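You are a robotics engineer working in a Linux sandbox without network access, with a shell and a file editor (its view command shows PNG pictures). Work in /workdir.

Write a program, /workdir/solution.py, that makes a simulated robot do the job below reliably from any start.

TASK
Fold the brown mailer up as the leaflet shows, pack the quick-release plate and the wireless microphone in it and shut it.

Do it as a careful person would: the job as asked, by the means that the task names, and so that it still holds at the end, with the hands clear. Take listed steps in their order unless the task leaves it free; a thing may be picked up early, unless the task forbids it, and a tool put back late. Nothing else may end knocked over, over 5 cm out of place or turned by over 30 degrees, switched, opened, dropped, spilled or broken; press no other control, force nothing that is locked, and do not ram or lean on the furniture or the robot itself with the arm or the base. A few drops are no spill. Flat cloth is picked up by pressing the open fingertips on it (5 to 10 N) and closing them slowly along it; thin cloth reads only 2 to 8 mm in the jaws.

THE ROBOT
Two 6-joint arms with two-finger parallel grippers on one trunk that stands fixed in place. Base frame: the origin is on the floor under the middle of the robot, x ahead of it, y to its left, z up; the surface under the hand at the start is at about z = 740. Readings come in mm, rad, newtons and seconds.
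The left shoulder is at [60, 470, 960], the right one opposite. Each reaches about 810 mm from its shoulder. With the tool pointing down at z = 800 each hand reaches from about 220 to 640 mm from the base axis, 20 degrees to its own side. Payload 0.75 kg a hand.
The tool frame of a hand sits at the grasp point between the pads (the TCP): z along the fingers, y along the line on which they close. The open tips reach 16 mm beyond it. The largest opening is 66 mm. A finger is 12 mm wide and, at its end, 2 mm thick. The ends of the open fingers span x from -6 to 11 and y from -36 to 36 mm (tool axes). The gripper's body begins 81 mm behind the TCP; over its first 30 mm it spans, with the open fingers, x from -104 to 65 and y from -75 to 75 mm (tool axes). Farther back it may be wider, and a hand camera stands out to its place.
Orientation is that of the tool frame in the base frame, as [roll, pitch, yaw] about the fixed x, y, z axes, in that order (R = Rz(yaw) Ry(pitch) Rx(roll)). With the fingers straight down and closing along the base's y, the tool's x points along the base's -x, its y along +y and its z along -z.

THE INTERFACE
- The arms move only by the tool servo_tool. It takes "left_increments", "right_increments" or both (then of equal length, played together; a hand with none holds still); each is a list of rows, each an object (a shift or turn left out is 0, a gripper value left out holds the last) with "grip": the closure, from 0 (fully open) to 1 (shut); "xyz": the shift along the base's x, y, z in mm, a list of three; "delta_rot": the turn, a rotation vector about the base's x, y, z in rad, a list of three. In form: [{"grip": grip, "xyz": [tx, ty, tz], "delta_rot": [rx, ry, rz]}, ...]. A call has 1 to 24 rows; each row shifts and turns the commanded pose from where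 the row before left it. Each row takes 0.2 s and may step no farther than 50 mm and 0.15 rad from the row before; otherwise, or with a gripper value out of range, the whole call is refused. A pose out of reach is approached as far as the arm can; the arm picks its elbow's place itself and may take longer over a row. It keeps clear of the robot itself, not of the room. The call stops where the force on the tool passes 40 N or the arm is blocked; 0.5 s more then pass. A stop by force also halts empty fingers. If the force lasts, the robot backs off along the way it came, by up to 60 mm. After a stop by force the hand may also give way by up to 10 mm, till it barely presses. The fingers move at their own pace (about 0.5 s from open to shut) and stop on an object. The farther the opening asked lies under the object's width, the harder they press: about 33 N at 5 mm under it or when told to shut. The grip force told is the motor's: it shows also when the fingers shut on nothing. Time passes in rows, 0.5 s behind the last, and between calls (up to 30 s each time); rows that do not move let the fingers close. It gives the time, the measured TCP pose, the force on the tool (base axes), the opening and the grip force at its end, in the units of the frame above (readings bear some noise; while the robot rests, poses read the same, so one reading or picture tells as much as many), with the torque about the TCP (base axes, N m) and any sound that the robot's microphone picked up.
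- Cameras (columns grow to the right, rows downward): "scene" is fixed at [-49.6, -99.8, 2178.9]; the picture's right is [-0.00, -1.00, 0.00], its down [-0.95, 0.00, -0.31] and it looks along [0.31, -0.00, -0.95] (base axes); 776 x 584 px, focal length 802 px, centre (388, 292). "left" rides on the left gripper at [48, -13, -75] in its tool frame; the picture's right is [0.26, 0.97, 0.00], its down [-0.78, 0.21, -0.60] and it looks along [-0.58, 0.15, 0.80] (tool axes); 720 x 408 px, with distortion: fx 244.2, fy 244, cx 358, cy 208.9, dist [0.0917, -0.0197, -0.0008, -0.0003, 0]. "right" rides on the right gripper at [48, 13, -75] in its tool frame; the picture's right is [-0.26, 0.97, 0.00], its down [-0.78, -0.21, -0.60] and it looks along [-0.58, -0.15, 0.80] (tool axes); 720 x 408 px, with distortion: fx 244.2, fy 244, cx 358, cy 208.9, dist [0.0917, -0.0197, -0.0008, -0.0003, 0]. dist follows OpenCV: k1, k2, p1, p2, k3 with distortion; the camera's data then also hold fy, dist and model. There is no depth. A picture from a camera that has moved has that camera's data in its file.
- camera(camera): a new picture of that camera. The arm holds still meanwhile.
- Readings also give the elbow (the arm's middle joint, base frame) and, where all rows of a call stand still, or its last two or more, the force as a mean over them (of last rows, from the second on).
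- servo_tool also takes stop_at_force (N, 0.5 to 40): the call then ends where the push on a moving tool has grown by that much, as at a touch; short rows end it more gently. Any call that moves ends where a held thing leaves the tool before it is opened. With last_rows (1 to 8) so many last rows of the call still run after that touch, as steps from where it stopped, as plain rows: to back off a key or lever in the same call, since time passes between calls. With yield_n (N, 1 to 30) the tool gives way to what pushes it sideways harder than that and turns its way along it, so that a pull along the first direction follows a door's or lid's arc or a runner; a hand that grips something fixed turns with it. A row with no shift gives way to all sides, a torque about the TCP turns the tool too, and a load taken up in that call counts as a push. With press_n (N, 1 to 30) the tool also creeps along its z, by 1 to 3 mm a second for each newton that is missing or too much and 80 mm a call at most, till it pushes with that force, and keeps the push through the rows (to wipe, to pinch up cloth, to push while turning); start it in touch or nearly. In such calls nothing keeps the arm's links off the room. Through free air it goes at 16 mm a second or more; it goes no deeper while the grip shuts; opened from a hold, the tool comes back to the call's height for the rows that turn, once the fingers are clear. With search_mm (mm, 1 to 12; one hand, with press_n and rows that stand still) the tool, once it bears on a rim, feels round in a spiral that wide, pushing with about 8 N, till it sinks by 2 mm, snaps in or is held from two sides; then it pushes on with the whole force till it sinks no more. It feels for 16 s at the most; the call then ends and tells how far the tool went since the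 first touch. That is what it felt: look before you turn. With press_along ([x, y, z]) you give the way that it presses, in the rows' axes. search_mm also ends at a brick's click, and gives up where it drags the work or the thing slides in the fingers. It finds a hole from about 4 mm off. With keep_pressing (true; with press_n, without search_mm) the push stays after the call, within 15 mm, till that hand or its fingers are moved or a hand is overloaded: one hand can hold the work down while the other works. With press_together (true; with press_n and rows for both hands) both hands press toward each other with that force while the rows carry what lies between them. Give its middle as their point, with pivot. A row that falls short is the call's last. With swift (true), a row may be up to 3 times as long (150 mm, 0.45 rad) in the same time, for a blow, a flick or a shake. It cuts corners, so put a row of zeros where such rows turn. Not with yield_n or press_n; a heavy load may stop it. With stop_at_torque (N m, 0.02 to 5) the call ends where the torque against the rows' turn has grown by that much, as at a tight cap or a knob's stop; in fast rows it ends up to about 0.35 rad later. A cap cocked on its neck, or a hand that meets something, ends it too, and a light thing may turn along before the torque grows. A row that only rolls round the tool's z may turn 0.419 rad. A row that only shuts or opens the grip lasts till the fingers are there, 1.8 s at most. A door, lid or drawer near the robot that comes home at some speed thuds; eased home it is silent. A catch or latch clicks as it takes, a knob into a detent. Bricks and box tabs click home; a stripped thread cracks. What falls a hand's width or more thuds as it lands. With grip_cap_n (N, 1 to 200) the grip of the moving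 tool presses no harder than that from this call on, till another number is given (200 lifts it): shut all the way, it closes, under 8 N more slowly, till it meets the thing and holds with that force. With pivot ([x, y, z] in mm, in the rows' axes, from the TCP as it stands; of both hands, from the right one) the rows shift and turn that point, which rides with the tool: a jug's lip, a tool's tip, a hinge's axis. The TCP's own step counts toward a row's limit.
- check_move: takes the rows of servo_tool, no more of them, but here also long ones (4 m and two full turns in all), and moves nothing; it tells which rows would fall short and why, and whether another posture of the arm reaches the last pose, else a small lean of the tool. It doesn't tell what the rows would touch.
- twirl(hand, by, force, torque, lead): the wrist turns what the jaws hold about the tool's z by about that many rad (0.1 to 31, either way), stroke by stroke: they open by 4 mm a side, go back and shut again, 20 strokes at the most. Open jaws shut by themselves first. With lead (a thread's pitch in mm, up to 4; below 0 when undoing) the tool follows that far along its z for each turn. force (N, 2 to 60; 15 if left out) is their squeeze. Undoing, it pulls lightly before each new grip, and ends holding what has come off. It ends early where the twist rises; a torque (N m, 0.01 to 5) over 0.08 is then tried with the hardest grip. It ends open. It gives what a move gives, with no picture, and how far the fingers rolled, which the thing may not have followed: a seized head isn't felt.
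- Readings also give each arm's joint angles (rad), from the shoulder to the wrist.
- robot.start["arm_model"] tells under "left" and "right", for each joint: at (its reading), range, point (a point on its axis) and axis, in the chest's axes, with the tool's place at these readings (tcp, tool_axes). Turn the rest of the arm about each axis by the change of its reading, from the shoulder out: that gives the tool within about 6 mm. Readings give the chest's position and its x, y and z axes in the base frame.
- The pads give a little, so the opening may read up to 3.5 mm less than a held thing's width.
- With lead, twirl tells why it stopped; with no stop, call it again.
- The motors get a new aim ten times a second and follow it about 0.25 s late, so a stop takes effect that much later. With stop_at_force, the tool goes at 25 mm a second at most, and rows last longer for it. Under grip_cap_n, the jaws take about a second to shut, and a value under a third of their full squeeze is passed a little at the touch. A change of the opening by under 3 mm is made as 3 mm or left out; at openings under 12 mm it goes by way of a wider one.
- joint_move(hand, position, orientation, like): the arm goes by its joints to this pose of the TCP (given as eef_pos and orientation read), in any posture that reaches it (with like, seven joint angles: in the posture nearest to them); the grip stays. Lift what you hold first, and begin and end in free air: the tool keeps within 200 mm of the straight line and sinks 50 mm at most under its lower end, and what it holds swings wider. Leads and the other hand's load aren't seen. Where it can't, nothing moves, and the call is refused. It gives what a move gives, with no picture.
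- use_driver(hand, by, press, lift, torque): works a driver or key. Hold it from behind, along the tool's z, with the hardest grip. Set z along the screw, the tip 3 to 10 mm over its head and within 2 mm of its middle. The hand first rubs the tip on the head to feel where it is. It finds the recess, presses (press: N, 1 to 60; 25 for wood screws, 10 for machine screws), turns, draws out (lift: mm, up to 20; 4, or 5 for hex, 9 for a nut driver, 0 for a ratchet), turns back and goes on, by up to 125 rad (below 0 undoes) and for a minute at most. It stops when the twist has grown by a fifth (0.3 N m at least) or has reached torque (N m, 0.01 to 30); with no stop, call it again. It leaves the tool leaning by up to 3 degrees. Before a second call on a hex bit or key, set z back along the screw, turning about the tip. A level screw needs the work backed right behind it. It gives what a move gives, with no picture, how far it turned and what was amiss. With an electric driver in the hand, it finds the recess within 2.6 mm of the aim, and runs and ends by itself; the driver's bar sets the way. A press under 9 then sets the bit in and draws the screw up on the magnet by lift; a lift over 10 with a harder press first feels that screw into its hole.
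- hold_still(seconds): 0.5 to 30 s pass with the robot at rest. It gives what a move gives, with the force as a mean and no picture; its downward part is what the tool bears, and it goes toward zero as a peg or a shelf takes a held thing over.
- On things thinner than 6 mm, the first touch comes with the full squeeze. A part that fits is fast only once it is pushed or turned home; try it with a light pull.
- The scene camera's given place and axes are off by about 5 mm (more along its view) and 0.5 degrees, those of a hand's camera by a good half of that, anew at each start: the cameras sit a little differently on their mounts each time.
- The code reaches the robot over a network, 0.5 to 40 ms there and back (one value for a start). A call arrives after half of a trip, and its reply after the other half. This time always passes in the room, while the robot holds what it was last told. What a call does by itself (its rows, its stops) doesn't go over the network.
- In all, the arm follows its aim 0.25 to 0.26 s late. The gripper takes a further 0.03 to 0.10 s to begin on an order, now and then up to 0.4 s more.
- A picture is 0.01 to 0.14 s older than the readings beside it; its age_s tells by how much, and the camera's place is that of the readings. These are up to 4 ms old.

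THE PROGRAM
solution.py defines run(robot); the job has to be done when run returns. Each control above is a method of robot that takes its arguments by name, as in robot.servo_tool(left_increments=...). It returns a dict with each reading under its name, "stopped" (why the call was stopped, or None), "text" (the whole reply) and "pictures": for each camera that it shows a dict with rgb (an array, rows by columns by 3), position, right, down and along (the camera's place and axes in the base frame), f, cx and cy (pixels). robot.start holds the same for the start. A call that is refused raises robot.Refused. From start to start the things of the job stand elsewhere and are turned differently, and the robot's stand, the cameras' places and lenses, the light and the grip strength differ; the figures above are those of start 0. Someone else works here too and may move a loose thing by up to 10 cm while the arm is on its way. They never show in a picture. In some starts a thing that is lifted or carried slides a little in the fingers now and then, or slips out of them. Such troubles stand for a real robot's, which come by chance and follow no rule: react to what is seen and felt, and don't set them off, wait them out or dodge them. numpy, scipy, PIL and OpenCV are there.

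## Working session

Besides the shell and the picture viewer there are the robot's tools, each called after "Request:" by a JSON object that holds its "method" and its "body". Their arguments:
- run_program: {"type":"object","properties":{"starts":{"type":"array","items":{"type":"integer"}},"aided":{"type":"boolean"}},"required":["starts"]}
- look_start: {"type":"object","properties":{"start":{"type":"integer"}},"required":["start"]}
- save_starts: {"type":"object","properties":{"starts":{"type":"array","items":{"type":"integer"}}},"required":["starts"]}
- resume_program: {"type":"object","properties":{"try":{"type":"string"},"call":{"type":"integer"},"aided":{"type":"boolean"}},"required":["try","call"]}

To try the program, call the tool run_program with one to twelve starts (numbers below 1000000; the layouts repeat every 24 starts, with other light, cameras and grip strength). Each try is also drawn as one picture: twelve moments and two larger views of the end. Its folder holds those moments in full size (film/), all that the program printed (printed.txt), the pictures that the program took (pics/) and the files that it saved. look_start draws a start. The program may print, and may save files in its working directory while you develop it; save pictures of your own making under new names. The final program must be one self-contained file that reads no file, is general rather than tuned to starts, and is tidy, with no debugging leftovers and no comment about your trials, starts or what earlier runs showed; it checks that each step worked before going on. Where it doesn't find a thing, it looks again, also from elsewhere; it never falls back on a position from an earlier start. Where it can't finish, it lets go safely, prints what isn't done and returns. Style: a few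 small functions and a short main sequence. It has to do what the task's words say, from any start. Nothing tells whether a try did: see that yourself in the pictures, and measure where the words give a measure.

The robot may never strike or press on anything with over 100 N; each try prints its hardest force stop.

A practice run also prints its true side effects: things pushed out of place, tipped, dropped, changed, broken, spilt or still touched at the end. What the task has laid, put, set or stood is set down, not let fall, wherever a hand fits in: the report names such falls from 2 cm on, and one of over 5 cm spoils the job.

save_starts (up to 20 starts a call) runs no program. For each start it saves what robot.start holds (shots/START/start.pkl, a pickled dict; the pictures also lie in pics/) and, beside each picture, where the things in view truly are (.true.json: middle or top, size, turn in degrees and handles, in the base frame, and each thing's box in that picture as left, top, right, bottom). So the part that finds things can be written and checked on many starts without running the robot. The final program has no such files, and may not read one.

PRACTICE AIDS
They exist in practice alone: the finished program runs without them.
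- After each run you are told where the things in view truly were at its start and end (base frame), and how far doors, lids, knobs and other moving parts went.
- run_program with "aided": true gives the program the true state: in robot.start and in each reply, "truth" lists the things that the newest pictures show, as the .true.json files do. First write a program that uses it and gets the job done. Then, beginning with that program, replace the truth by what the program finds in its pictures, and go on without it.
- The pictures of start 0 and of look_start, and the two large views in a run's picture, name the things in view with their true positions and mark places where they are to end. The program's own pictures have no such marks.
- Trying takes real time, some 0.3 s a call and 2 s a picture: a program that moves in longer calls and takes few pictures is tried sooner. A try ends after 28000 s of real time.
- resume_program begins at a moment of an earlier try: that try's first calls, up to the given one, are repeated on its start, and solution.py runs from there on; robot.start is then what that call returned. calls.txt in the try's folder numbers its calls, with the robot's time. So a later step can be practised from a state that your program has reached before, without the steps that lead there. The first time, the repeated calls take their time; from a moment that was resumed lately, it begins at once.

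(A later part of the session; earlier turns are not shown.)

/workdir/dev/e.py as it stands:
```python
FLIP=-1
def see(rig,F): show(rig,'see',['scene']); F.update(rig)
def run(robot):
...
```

View /workdir/v/a.png

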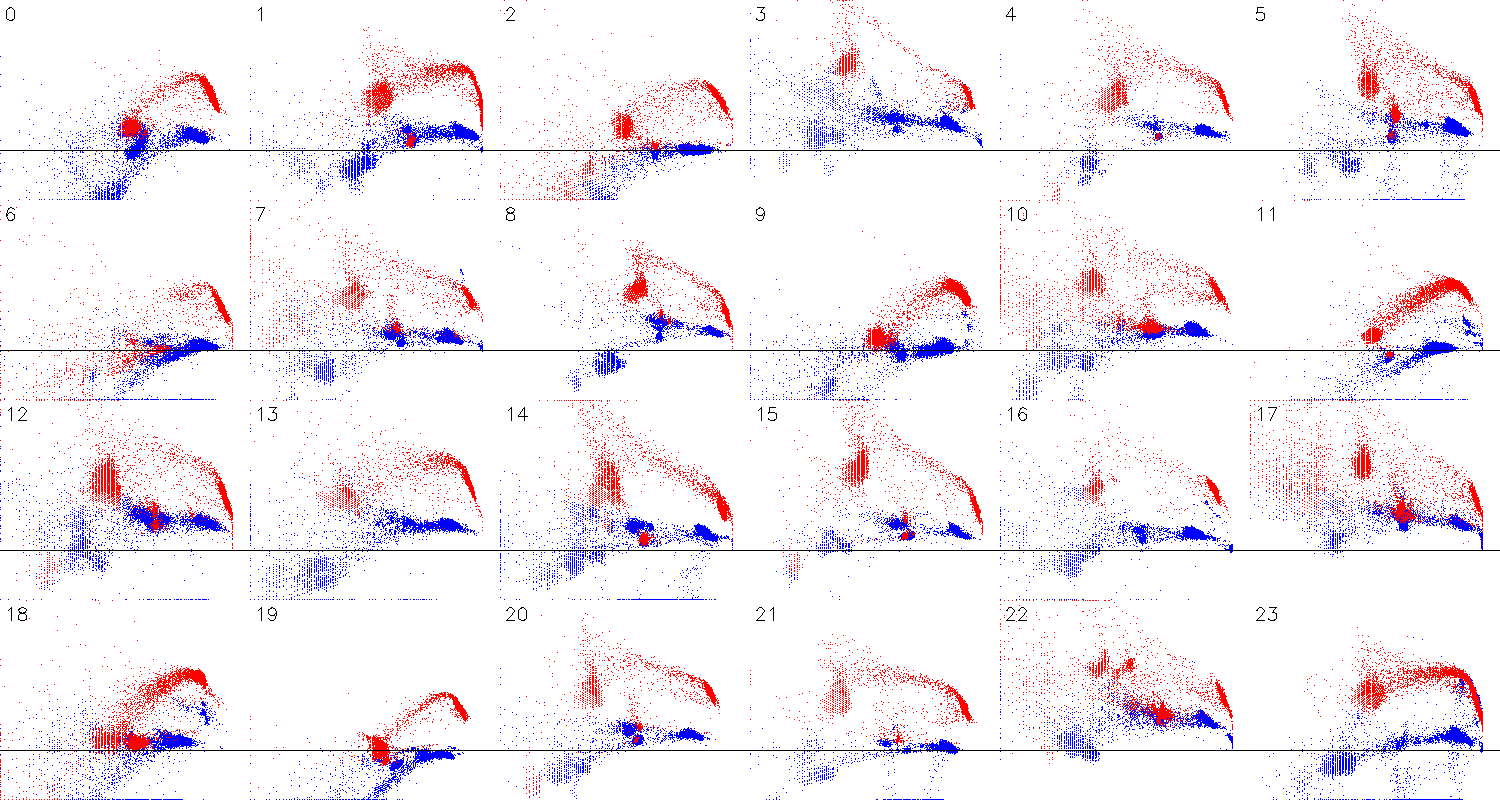

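```bash
cd /workdir && ls && ls dev && cat mk.sh && wc -l dev/*.py
```

```text
L.pkl
S.pkl
crop.py
dev
geo.py
maps.py
mk.sh
mkpar.py
mock.py
pics
pt.py
runs
shots
solution.py
start0
t1.py
t2.py
t3.py
t4.py
t5.py
t6.py
t7.py
t8.py
tr.py
v
base.py
cal.py
cam.py
ctl.py
dbg.py
e.py
e_back.py
e_front.py
fit.py
flat.py
kin.py
model.py
old_walls.py
par13.py
shape.py
steps.py
steps_v1.py
cat dev/base.py dev/ctl.py dev/model.py dev/dbg.py dev/par${1:-13}.py dev/steps.py dev/e.py > solution.py
   35 dev/base.py
   34 dev/cal.py
   16 dev/cam.py
  103 dev/ctl.py
   73 dev/dbg.py
    5 dev/e.py
   38 dev/e_back.py
   14 dev/e_front.py
   49 dev/fit.py
   23 dev/flat.py
   21 dev/kin.py
   26 dev/model.py
   51 dev/old_walls.py
    4 dev/par13.py
   20 dev/shape.py
  229 dev/steps.py
  229 dev/steps_v1.py
  970 total
```

```bash
cd /workdir && cat dev/base.py dev/ctl.py
```

```text
import numpy as np, pickle, time, cv2
from scipy.spatial.transform import Rotation as Rot
HANDS=('left','right'); SIDE={'left':1,'right':-1}
def unit(v):
    v=np.array(v,float); return v/np.linalg.norm(v)
def rot(v): return cv2.Rodrigues(np.array(v,float))[0]
def rotvec(R): return Rot.from_matrix(R).as_rotvec()
def pose(r,h): return np.array(r[h+'_eef_pos']), Rot.from_euler('xyz',r[h+'_orientation']).as_matrix()
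def joints(r,h): return np.array(r[h+'_joint angles'])[[0,1,3,4,5,6]]
def tool(z,y):
    z=unit(z); y=np.array(y,float); y=unit(y-z*(y@z))
    return np.c_[np.cross(y,z),y,z]
class Kin:
    def __init__(s,m,chest=np.array([0,0,960.])):
        k=[0,1,3,4,5,6]
        s.at=np.array(m['at'])[k]; s.ax=np.array(m['axis'])[k]; s.pt=np.array(m['point'])[k]+chest
        s.ax/=np.linalg.norm(s.ax,axis=1)[:,None]
        s.rng=np.array(m['range'])[k]; s.tcp=np.array(m['tcp'])+chest
        s.R=Rot.from_matrix(np.array(m['tool_axes']).T).as_matrix()
    def fk(s,q):
        R=np.eye(3); t=np.zeros(3); P=[];A=[]
        for i in range(6):
            P.append(R@s.pt[i]+t); A.append(R@s.ax[i])
            Ri=rot(s.ax[i]*(q[i]-s.at[i]))
            t=R@(s.pt[i]-Ri@s.pt[i])+t; R=R@Ri
        return R@s.tcp+t,R@s.R,np.array(P),np.array(A)
    def ik(s,p,R,q):
        q=np.array(q,float)
        for _ in range(60):
            p0,R0,P,A=s.fk(q); e=np.r_[p-p0,200*rotvec(R@R0.T)]
            if np.abs(e).max()<.02: break
            J=np.r_[np.cross(A,p0-P).T,200*A.T]
            dq=np.linalg.solve(J.T@J+25*np.eye(6),J.T@e); dq*=min(1,.4/np.abs(dq).max())
            q=np.clip(q+dq,s.rng[:,0],s.rng[:,1])
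        return q,np.abs(e).max()
def gravity(P,A,R):
    parts=[(.8,(P[1]+P[2])/2,1),(.35,(P[2]+P[3])/2,2),(.4,(P[3]+P[4])/2,3),(.1,(P[4]+P[5])/2,4),(.85,P[4]+R[:,2]*110-R[:,0]*15,5)]
    t=np.zeros(6)
    for m,c,j in parts:
        t[:j+1]+=np.einsum('ij,ij->i',A[:j+1],np.cross(c-P[:j+1],[0,0,-9.81e-3*m]))
    return t
class Arm:
    def __init__(s,h,start):
        s.h=h; s.K=Kin(start['arm_model'][h]); s.par=np.zeros(15)
        s.cmd=pose(start,h); s.q=joints(start,h); s.way=np.zeros(6); s.grip=0.; s.force=np.zeros(3); s.bent=s.q
        s.mid=np.array([0,2.8,1.4,0,0,0]); s.half=np.array([3.7,2.6,3.2,3.5,5,3.5])
    def true(s,q):
        p,R,P,A=s.K.fk(q); g=gravity(P,A,R)
        p,R,P,A=s.K.fk(q+s.par[:6]+np.r_[0,s.par[6:10]*g[1:5],0])
        B=rot(np.r_[s.par[13:15],0]); return B@(p-P[1])+P[1]+s.par[10:13],B@R
    def solve(s,p,R,q):
        pn,Rn=p,R
        for _ in range(3):
            q,e=s.K.ik(pn,Rn,q); pt,Rt=s.true(q); p0,R0=s.K.fk(q)[:2]; pn=p0+p-pt; Rn=R@Rt.T@R0
        return s.K.ik(pn,Rn,q)
    def give(s,q,force):
        p,R,P,A=s.K.fk(q); return np.array([7,2.8,3.3,10,11,10])*(np.cross(A,p+12*R[:,2]-P)@force)/1e6
    def lead(s,q,way):
        p,R,P,A=s.K.fk(q); g=gravity(P,A,R); k=np.array([1,g[1],g[2],1,1,1])
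        return (way*s.half-s.mid)*k/1000
    def room(s,path,q):
        least=.5
        for a,b in zip(path,path[1:]):
            for t in (.34,.67,1):
                q,e=s.K.ik(blend(a[0],b[0],t),rot(t*rotvec(b[1]@a[1].T))@a[1],q)
                least=min(least,abs(q[4])-.1,(q-s.K.rng[:,0]).min(),(s.K.rng[:,1]-q).min()-.01*e)
                if e>1: return least-1
        return least
    def row(s,p,R,grip):
        d=p-s.cmd[0]; d*=min(1,49/(np.linalg.norm(d)+1e-9)); r=rotvec(R@s.cmd[1].T); r*=min(1,.149/(np.linalg.norm(r)+1e-9))
        s.cmd=(s.cmd[0]+d,rot(r)@s.cmd[1]); return dict(xyz=d.tolist(),delta_rot=r.tolist(),grip=grip)
class Rig:
    def __init__(s,robot):
        s.robot=robot; s.r=robot.start; s.arm={h:Arm(h,robot.start) for h in HANDS}; s.goal={}; s.log=[]
        for h in HANDS: s.goal[h]=s.now(h)
    def reading(s,h): return s.arm[h].K.ik(*pose(s.r,h),joints(s.r,h))[0]
    def now(s,h): return s.arm[h].true(s.reading(h))
    def jump(s,h,p,R,like=None):
        a=s.arm[h]; q,e=a.solve(np.array(p,float),R,a.q if like is None else like); pn,Rn=a.K.fk(q)[:2]
        s.r=s.robot.joint_move(hand=h,position=pn.tolist(),orientation=Rot.from_matrix(Rn).as_euler('xyz').tolist(),like=np.insert(q,2,0).tolist())
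        a.way=np.sign(q-a.q); a.q=a.bent=q; a.force=np.zeros(3); a.cmd=(pn,Rn); s.goal[h]=(np.array(p,float),R)
    def move(s,step=12,turn=.1,squeeze=1,cap=None,**paths):
        """paths[h]: list of (p,R,grip); all lists have the same length"""
        warned=False; rows={h:[] for h in paths}; s.sent={h:[] for h in paths}
        for k in range(len(next(iter(paths.values())))):
            n=1
            for h,w in paths.items():
                p0,R0=s.goal[h]; n=max(n,int(np.ceil(max(np.linalg.norm(w[k][0]-p0)/step,abs(w[k][2]-s.arm[h].grip)/squeeze,np.linalg.norm((w[k][3] if len(w[k])>3 else 0)-s.arm[h].force)/8,np.linalg.norm(rotvec(w[k][1]@R0.T))/turn))))
            for h,w in paths.items():
                a=s.arm[h]; p0,R0=s.goal[h]; p1,R1,g=w[k][:3]; f=w[k][3] if len(w[k])>3 else np.zeros(3); wv=rotvec(R1@R0.T)
                for t in np.arange(1,n+1)/n:
                    q,e=a.solve(p0+t*(p1-p0),rot(t*wv)@R0,a.q)
                    s.sent[h].append((p0+t*(p1-p0),rot(t*wv)@R0))
                    if (e>1 or abs(q[4])<.12) and not warned: warned=True; print('IK',h,round(e,1),q.round(2))
                    b=q+a.give(q,a.force+t*(f-a.force)); a.way=np.clip(a.way+(b-a.bent)/.002,-1,1); a.q=q; a.bent=b
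                    rows[h].append((*a.K.fk(b+a.lead(q,a.way))[:2],float(a.grip+t*(g-a.grip))))
                s.goal[h]=(np.array(p1,float),R1); a.grip=g; a.force=f
        i=0; N=len(next(iter(rows.values())))
        while i<N:
            s.r=s.robot.servo_tool(**{h+'_increments':[s.arm[h].row(*w) for w in v[i:i+24]] for h,v in rows.items()},**({'grip_cap_n':cap} if cap else {}))
            odd=[k for k in s.r if 'reach' in k]; why=s.r['stopped']; news(s.r)
            if why and 'left the tool' in why:
                print('slip',why[:40]); i+=int(why.split('row ')[1].split()[0].strip(':'))-1
                for h in rows: s.arm[h].cmd=pose(s.r,h)
            elif why or odd: print('STOP',why,[(k,s.r[k]) for k in odd]); raise SystemExit
            else: i+=24
    def fly(s,step=30,**goals):
        """straight line of the tool, with the wrist winding the way that its joints allow"""
        ends={}
        for h,g in goals.items():
            a=s.arm[h]; tries=[a.solve(g[0],g[1],np.r_[a.q[:3],0,1.2,roll]) for roll in (-2,0,2)]
            ends[h]=min(tries,key=lambda t:t[1]*10+np.abs(t[0]-a.q).sum()+40*max(0,abs(t[0][5])-2.7))[0]
        n=max(2,int(max(np.abs(ends[h]-s.arm[h].q).max() for h in goals)/.25)+1)
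        s.move(step=step,turn=.145,**{h:[(blend(s.goal[h][0],g[0],t),s.arm[h].true(blend(s.arm[h].q,ends[h],t))[1],blend(s.arm[h].grip,g[2],t)) for t in np.arange(1,n)/n]+[g] for h,g in goals.items()})
    def standby(s,h,R): return np.array([340,340*SIDE[h],1090])+200*R[:,2],R
    def rest(s,*hands):
        s.move(step=40,**{h:[(*s.standby(h,s.goal[h][1]),s.arm[h].grip)] for h in hands or HANDS})
    def enter(s,**paths):
        """from standby to the first pose of each path, in the posture that leaves the joints most room along it"""
        for h,path in paths.items():
            a=s.arm[h]; path=[s.standby(h,path[0][1])]+list(path); options=[]
            for bend in (1,-1):
                for roll in (-2,0,2):
                    for twist in (-1.5,1.5):
                        q,e=a.solve(*path[0],np.r_[a.q[:3],twist,bend,roll])
                        if e<1 and all(np.abs(q-o[1]).max()>.1 for o in options): options.append((a.room(path,q)-.02*np.abs(q-a.q).sum(),q))
            room,q=max(options,key=lambda o:o[0])
            if room<0: print('NO ROOM',h,round(room,2))
            s.swing(h,q)
        s.move(step=40,**{h:[path[0]] for h,path in paths.items()})
    def swing(s,h,q,parts=1):
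        a=s.arm[h]; p,R=a.K.fk(q)[:2]
        try: s.r=s.robot.joint_move(hand=h,position=p.tolist(),orientation=Rot.from_matrix(R).as_euler('xyz').tolist(),like=np.insert(q,2,0).tolist())
        except s.robot.Refused as e:
            print('refused',str(e)[:150])
            if parts>4: raise
            s.swing(h,(a.q+q)/2,parts*2); s.swing(h,q,parts*2); return
        a.way=np.sign(q-a.q); a.q=a.bent=q; a.force=np.zeros(3); a.cmd=(p,R); s.goal[h]=a.true(q)
```

```bash
cd /workdir && cat dev/model.py dev/dbg.py dev/par13.py dev/e.py
```

```text
def mirrored(half): return half+[(-u,v) for u,v in half[::-1] if u]
def blank_panels():
    """name: (parent, point on the hinge, hinge axis, outline when flat)"""
    P={'base':(None,(0,0),(1,0),mirrored([(98.2,61.5),(98.2,-61.5)])),
       'front':('base',(0,-61.5),(-1,0),mirrored([(95,-61.5),(95,-124.3),(10,-124.3),(7,-117.2),(0,-114.3)])),
       'back':('base',(0,61.5),(1,0),mirrored([(95,124.5),(95,61.5)])),
       'lid':('back',(0,124.5),(1,0),mirrored([(87.3,244.3),(87.3,124.5)])),
       'tuck':('lid',(0,244.3),(1,0),mirrored([(61,301.7),(69,300),(75.5,295.5),(79.8,289),(81.3,281),(81.3,244.3)]))}
    ear=[(95,124),(128,120),(151.5,106),(151.5,68),(148.5,65.3),(95,65.3)]
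    for side,s in (('left',-1),('right',1)):
        for name,parent,hinge,outline in (
            ('front ear','front',95,[(u,-v) for u,v in ear[::-1]]),('back ear','back',95,ear),
            ('wing','lid',87.3,[(87.3,237.3),(140.2,219),(140.2,176),(130,161.5),(120.5,150),(108.5,137),(98,130),(87.3,127)]),
            ('outer','base',98.2,[(98.2,63.5),(161.3,63.5),(161.3,-63.5),(98.2,-63.5)]),
            ('top',side+' outer',161.3,[(161.3,59),(168,59),(168,-59),(161.3,-59)]),
            ('inner',side+' top',168,[(168,59),(228,55),(228,45),(231,43),(231,23),(228,21),(228,-21),(231,-23),(231,-43),(228,-45),(228,-55),(168,-59)])):
            P[side+' '+name]=(parent,(s*hinge,0),(0,-s),[(s*u,v) for u,v in outline[::s]])
    return P
PANELS=blank_panels()
def folded(angles):
    """name: (R, t) that takes flat (u, v, height over the middle of the card) into the blank's frame"""
    T={None:(np.eye(3),np.array([0,0,1.5]))}
    for name,(parent,point,axis,_) in PANELS.items():
        R0,t0=T[parent]; c=np.r_[point,0]; R=rot(np.r_[axis,0]*np.radians(angles.get(name,0)))
        T[name]=(R0@R,t0+R0@(c-R@c))
    return T
ORDER=['front wall','back wall','left front ear','left back ear','right front ear','right back ear','left outer wall','left wall top','left inner wall','right outer wall','right wall top','right inner wall','lid','left lid wing','right lid wing','tuck flap']
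SHORT='F B lfe lbe rfe rbe lo lt li ro rt ri L lw rw T'.split()
def truths(rig): return {t['name'].replace('brown mailer','').strip():t for t in rig.r.get('truth',[])}
def show(rig,tag,pics=()):
    for c in pics: rig.r={**rig.r,**{k:v for k,v in rig.robot.camera(camera=c).items() if k in('truth',)}}
    T=truths(rig); b=T.get('',{})
    a=' '.join(f"{s}{T[n]['now']:.0f}" for s,n in zip(SHORT,ORDER) if n in T and abs(T[n]['now'])>.5)
    e=' '.join(f"{h[0]}{np.round(rig.now(h)[0]-rig.goal[h][0]).astype(int).tolist()}F{np.round(rig.r[h+'_ft_force']).astype(int).tolist()}{'w%.0f'%rig.r[h+'_width'] if abs(rig.r[h+'_width']-66*(1-rig.arm[h].grip))>1.5 else ''}".replace(' ','') for h in HANDS)
    snd=[str(v) for k,v in rig.r.items() if 'sound' in k or 'heard' in k]
    print(tag,b.get('centre'),b.get('yaw'),b.get('tilt'),'|',a,'|',e,*snd)
def dirn(az,el): az,el=np.radians([az,el]); return np.array([np.cos(az)*np.cos(el),np.sin(az)*np.cos(el),-np.sin(el)])
class Frame:
    def __init__(s,x,y,a): s.set(x,y,a)
    def set(s,x,y,a): s.R=rot([0,0,a]); s.O=np.array([x,y,740.]); s.a=a
    def at(s,tip,az,el,roll=0,grip=1,off=0):
        """roll 0: closing direction horizontal, camera below; 90: tool y up"""
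        R=s.R@tool(dirn(az,el),dirn(az+90,0))@rot([0,0,np.radians(roll)])
        return s.O+s.R@np.array(tip,float)-R@[3,off*33*(1-grip),16],R,grip
    def pose(s,tip,az,tilt=0,nod=0,dummy=1,grip=1,force=(0,0,0)):
        d=np.r_[cs(az),0]; l=np.r_[cs(az+90),0]
        R=s.R@rot(-np.radians(tilt)*l)@rot(-np.radians(nod)*d)@np.c_[-dummy*l,-dummy*d,[0,0,-1]]
        return s.O+s.R@np.array(tip,float)-R@[4,dummy*33*(1-grip),16],R,grip,s.R@np.array(force,float)
    def raw(s,tip,R,grip=1,off=0,force=(0,0,0)):
        R=s.R@R; return s.O+s.R@np.array(tip,float)-R@[4,off,16],R,grip,s.R@np.array(force,float)
    def update(s,rig,guess=None):
        T=truths(rig); A=[];B=[]
        ref={'':(0,0),'inside':(0,4)}; piv={'back wall':(0,61.5),'front wall':(0,-61.5),'left outer wall':(-98.2,0),'right outer wall':(98.2,0)}
        for k,v in piv.items():
            if k in T: A.append(complex(*v));B.append(complex(*T[k]['pivot'][:2]))
        if '' in T: A.append(0);B.append(complex(*T['']['centre'][:2]))
        if len(A)<2:
            if guess is not None: s.set(*guess)
            print('no update'); return
        A=np.array(A);B=np.array(B); r=np.sum((B-B.mean())*np.conj(A-A.mean())); r/=abs(r); c=B.mean()-r*A.mean()
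        s.set(c.real,c.imag,np.angle(r))
class Counted:
    def __init__(s,robot): s.robot=robot; s.n=0; s.start=robot.start
    def __getattr__(s,k):
        f=getattr(s.robot,k)
        if k=='Refused': return f
        def g(**a): s.n+=1; return f(**a)
        return g
def setup(robot):
    rig=Rig(Counted(robot))
    for h in HANDS: rig.arm[h].par=np.array(PAR[h]); rig.goal[h]=rig.now(h)
    return rig,Frame(*BLANK)
def stages(robot,steps,ck=None):
    if ck:
        D=pickle.load(open('/workdir/runs/'+ck,'rb')); rig=Rig.__new__(Rig); rig.robot=Counted(robot); rig.robot.n=D['n']; rig.r=robot.start; rig.goal=D['goal']; rig.arm={}
        for h in HANDS:
            rig.arm[h]=a=Arm.__new__(Arm); a.force=np.zeros(3); a.bent=D['arm'][h]['q']; a.__dict__.update(D['arm'][h]); a.K=Kin.__new__(Kin); a.K.__dict__.update(D['K'][h])
        F=Frame(*D['F'])
        if type(robot).__name__=='Mock': robot.sync(rig)
    else: rig,F=setup(robot)
    rig.F=F; RIG.append(rig)
    for f in steps:
        f(rig,F); print('##',f.__name__,'call',rig.robot.n,'t',rig.r.get('time'))
        if not type(robot).__name__=='Mock': pickle.dump(dict(n=rig.robot.n,goal=rig.goal,F=(*F.O[:2],F.a),K={h:a.K.__dict__ for h,a in rig.arm.items()},arm={h:{k:v for k,v in a.__dict__.items() if k!='K'} for h,a in rig.arm.items()}),open(f.__name__+'.pkl','wb'))
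def cs(a): return np.array([np.cos(np.radians(a)),np.sin(np.radians(a))])

def touch(rig,over=3,**poses):
    rig.move(**{h:[(p-[0,0,over],R,g)] for h,(p,R,g,*_) in poses.items()},step=8)
    return {h:round(float((rig.now(h)[0]-poses[h][0])[2]),1) for h in poses}
def blend(a,b,t): return a+(b-a)*t

STATE={}
def assume(**k): STATE.update({n.replace('_',' '):v for n,v in k.items()})
RIG=[]
AVOID=set()

def news(r):
    for k,v in r.items():
        if not k.startswith(('left_','right_','chest','left joints allow','right joints allow')) and k not in('stopped','text','time','pictures','truth'): print('NEWS',k,str(v)[:160])
# cam left [ 0.5 -3.8 -4.5]
# cam right [-2.7 -2.1 -1.3]
PAR= {'left': [-0.01914, 0.01077, -0.01947, 0.04748, -0.02551, -0.00228, -0.00046, 0.00429, 0.0068, -0.00254, -7.75781, -2.22537, 1.56112, 0.00163, -0.00408], 'right': [-0.00754, 0.02426, -0.0198, 0.01816, -0.02937, -0.02693, -0.00082, 0.0023, 0.01168, 0.00057, -8.99932, -0.00905, -0.2293, 0.00658, -0.00675]}
BLANK= [286.7187, -17.0704, -1.4804]
FLIP=-1
def see(rig,F): show(rig,'see',['scene']); F.update(rig)
def run(robot):
    assume(front=90,back=90,lid=34,tuck=53,right_wing=90,left_wing=90,right_outer=90,left_outer=90)
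    stages(robot,[see,shut],'064_start13/carry.pkl')
```

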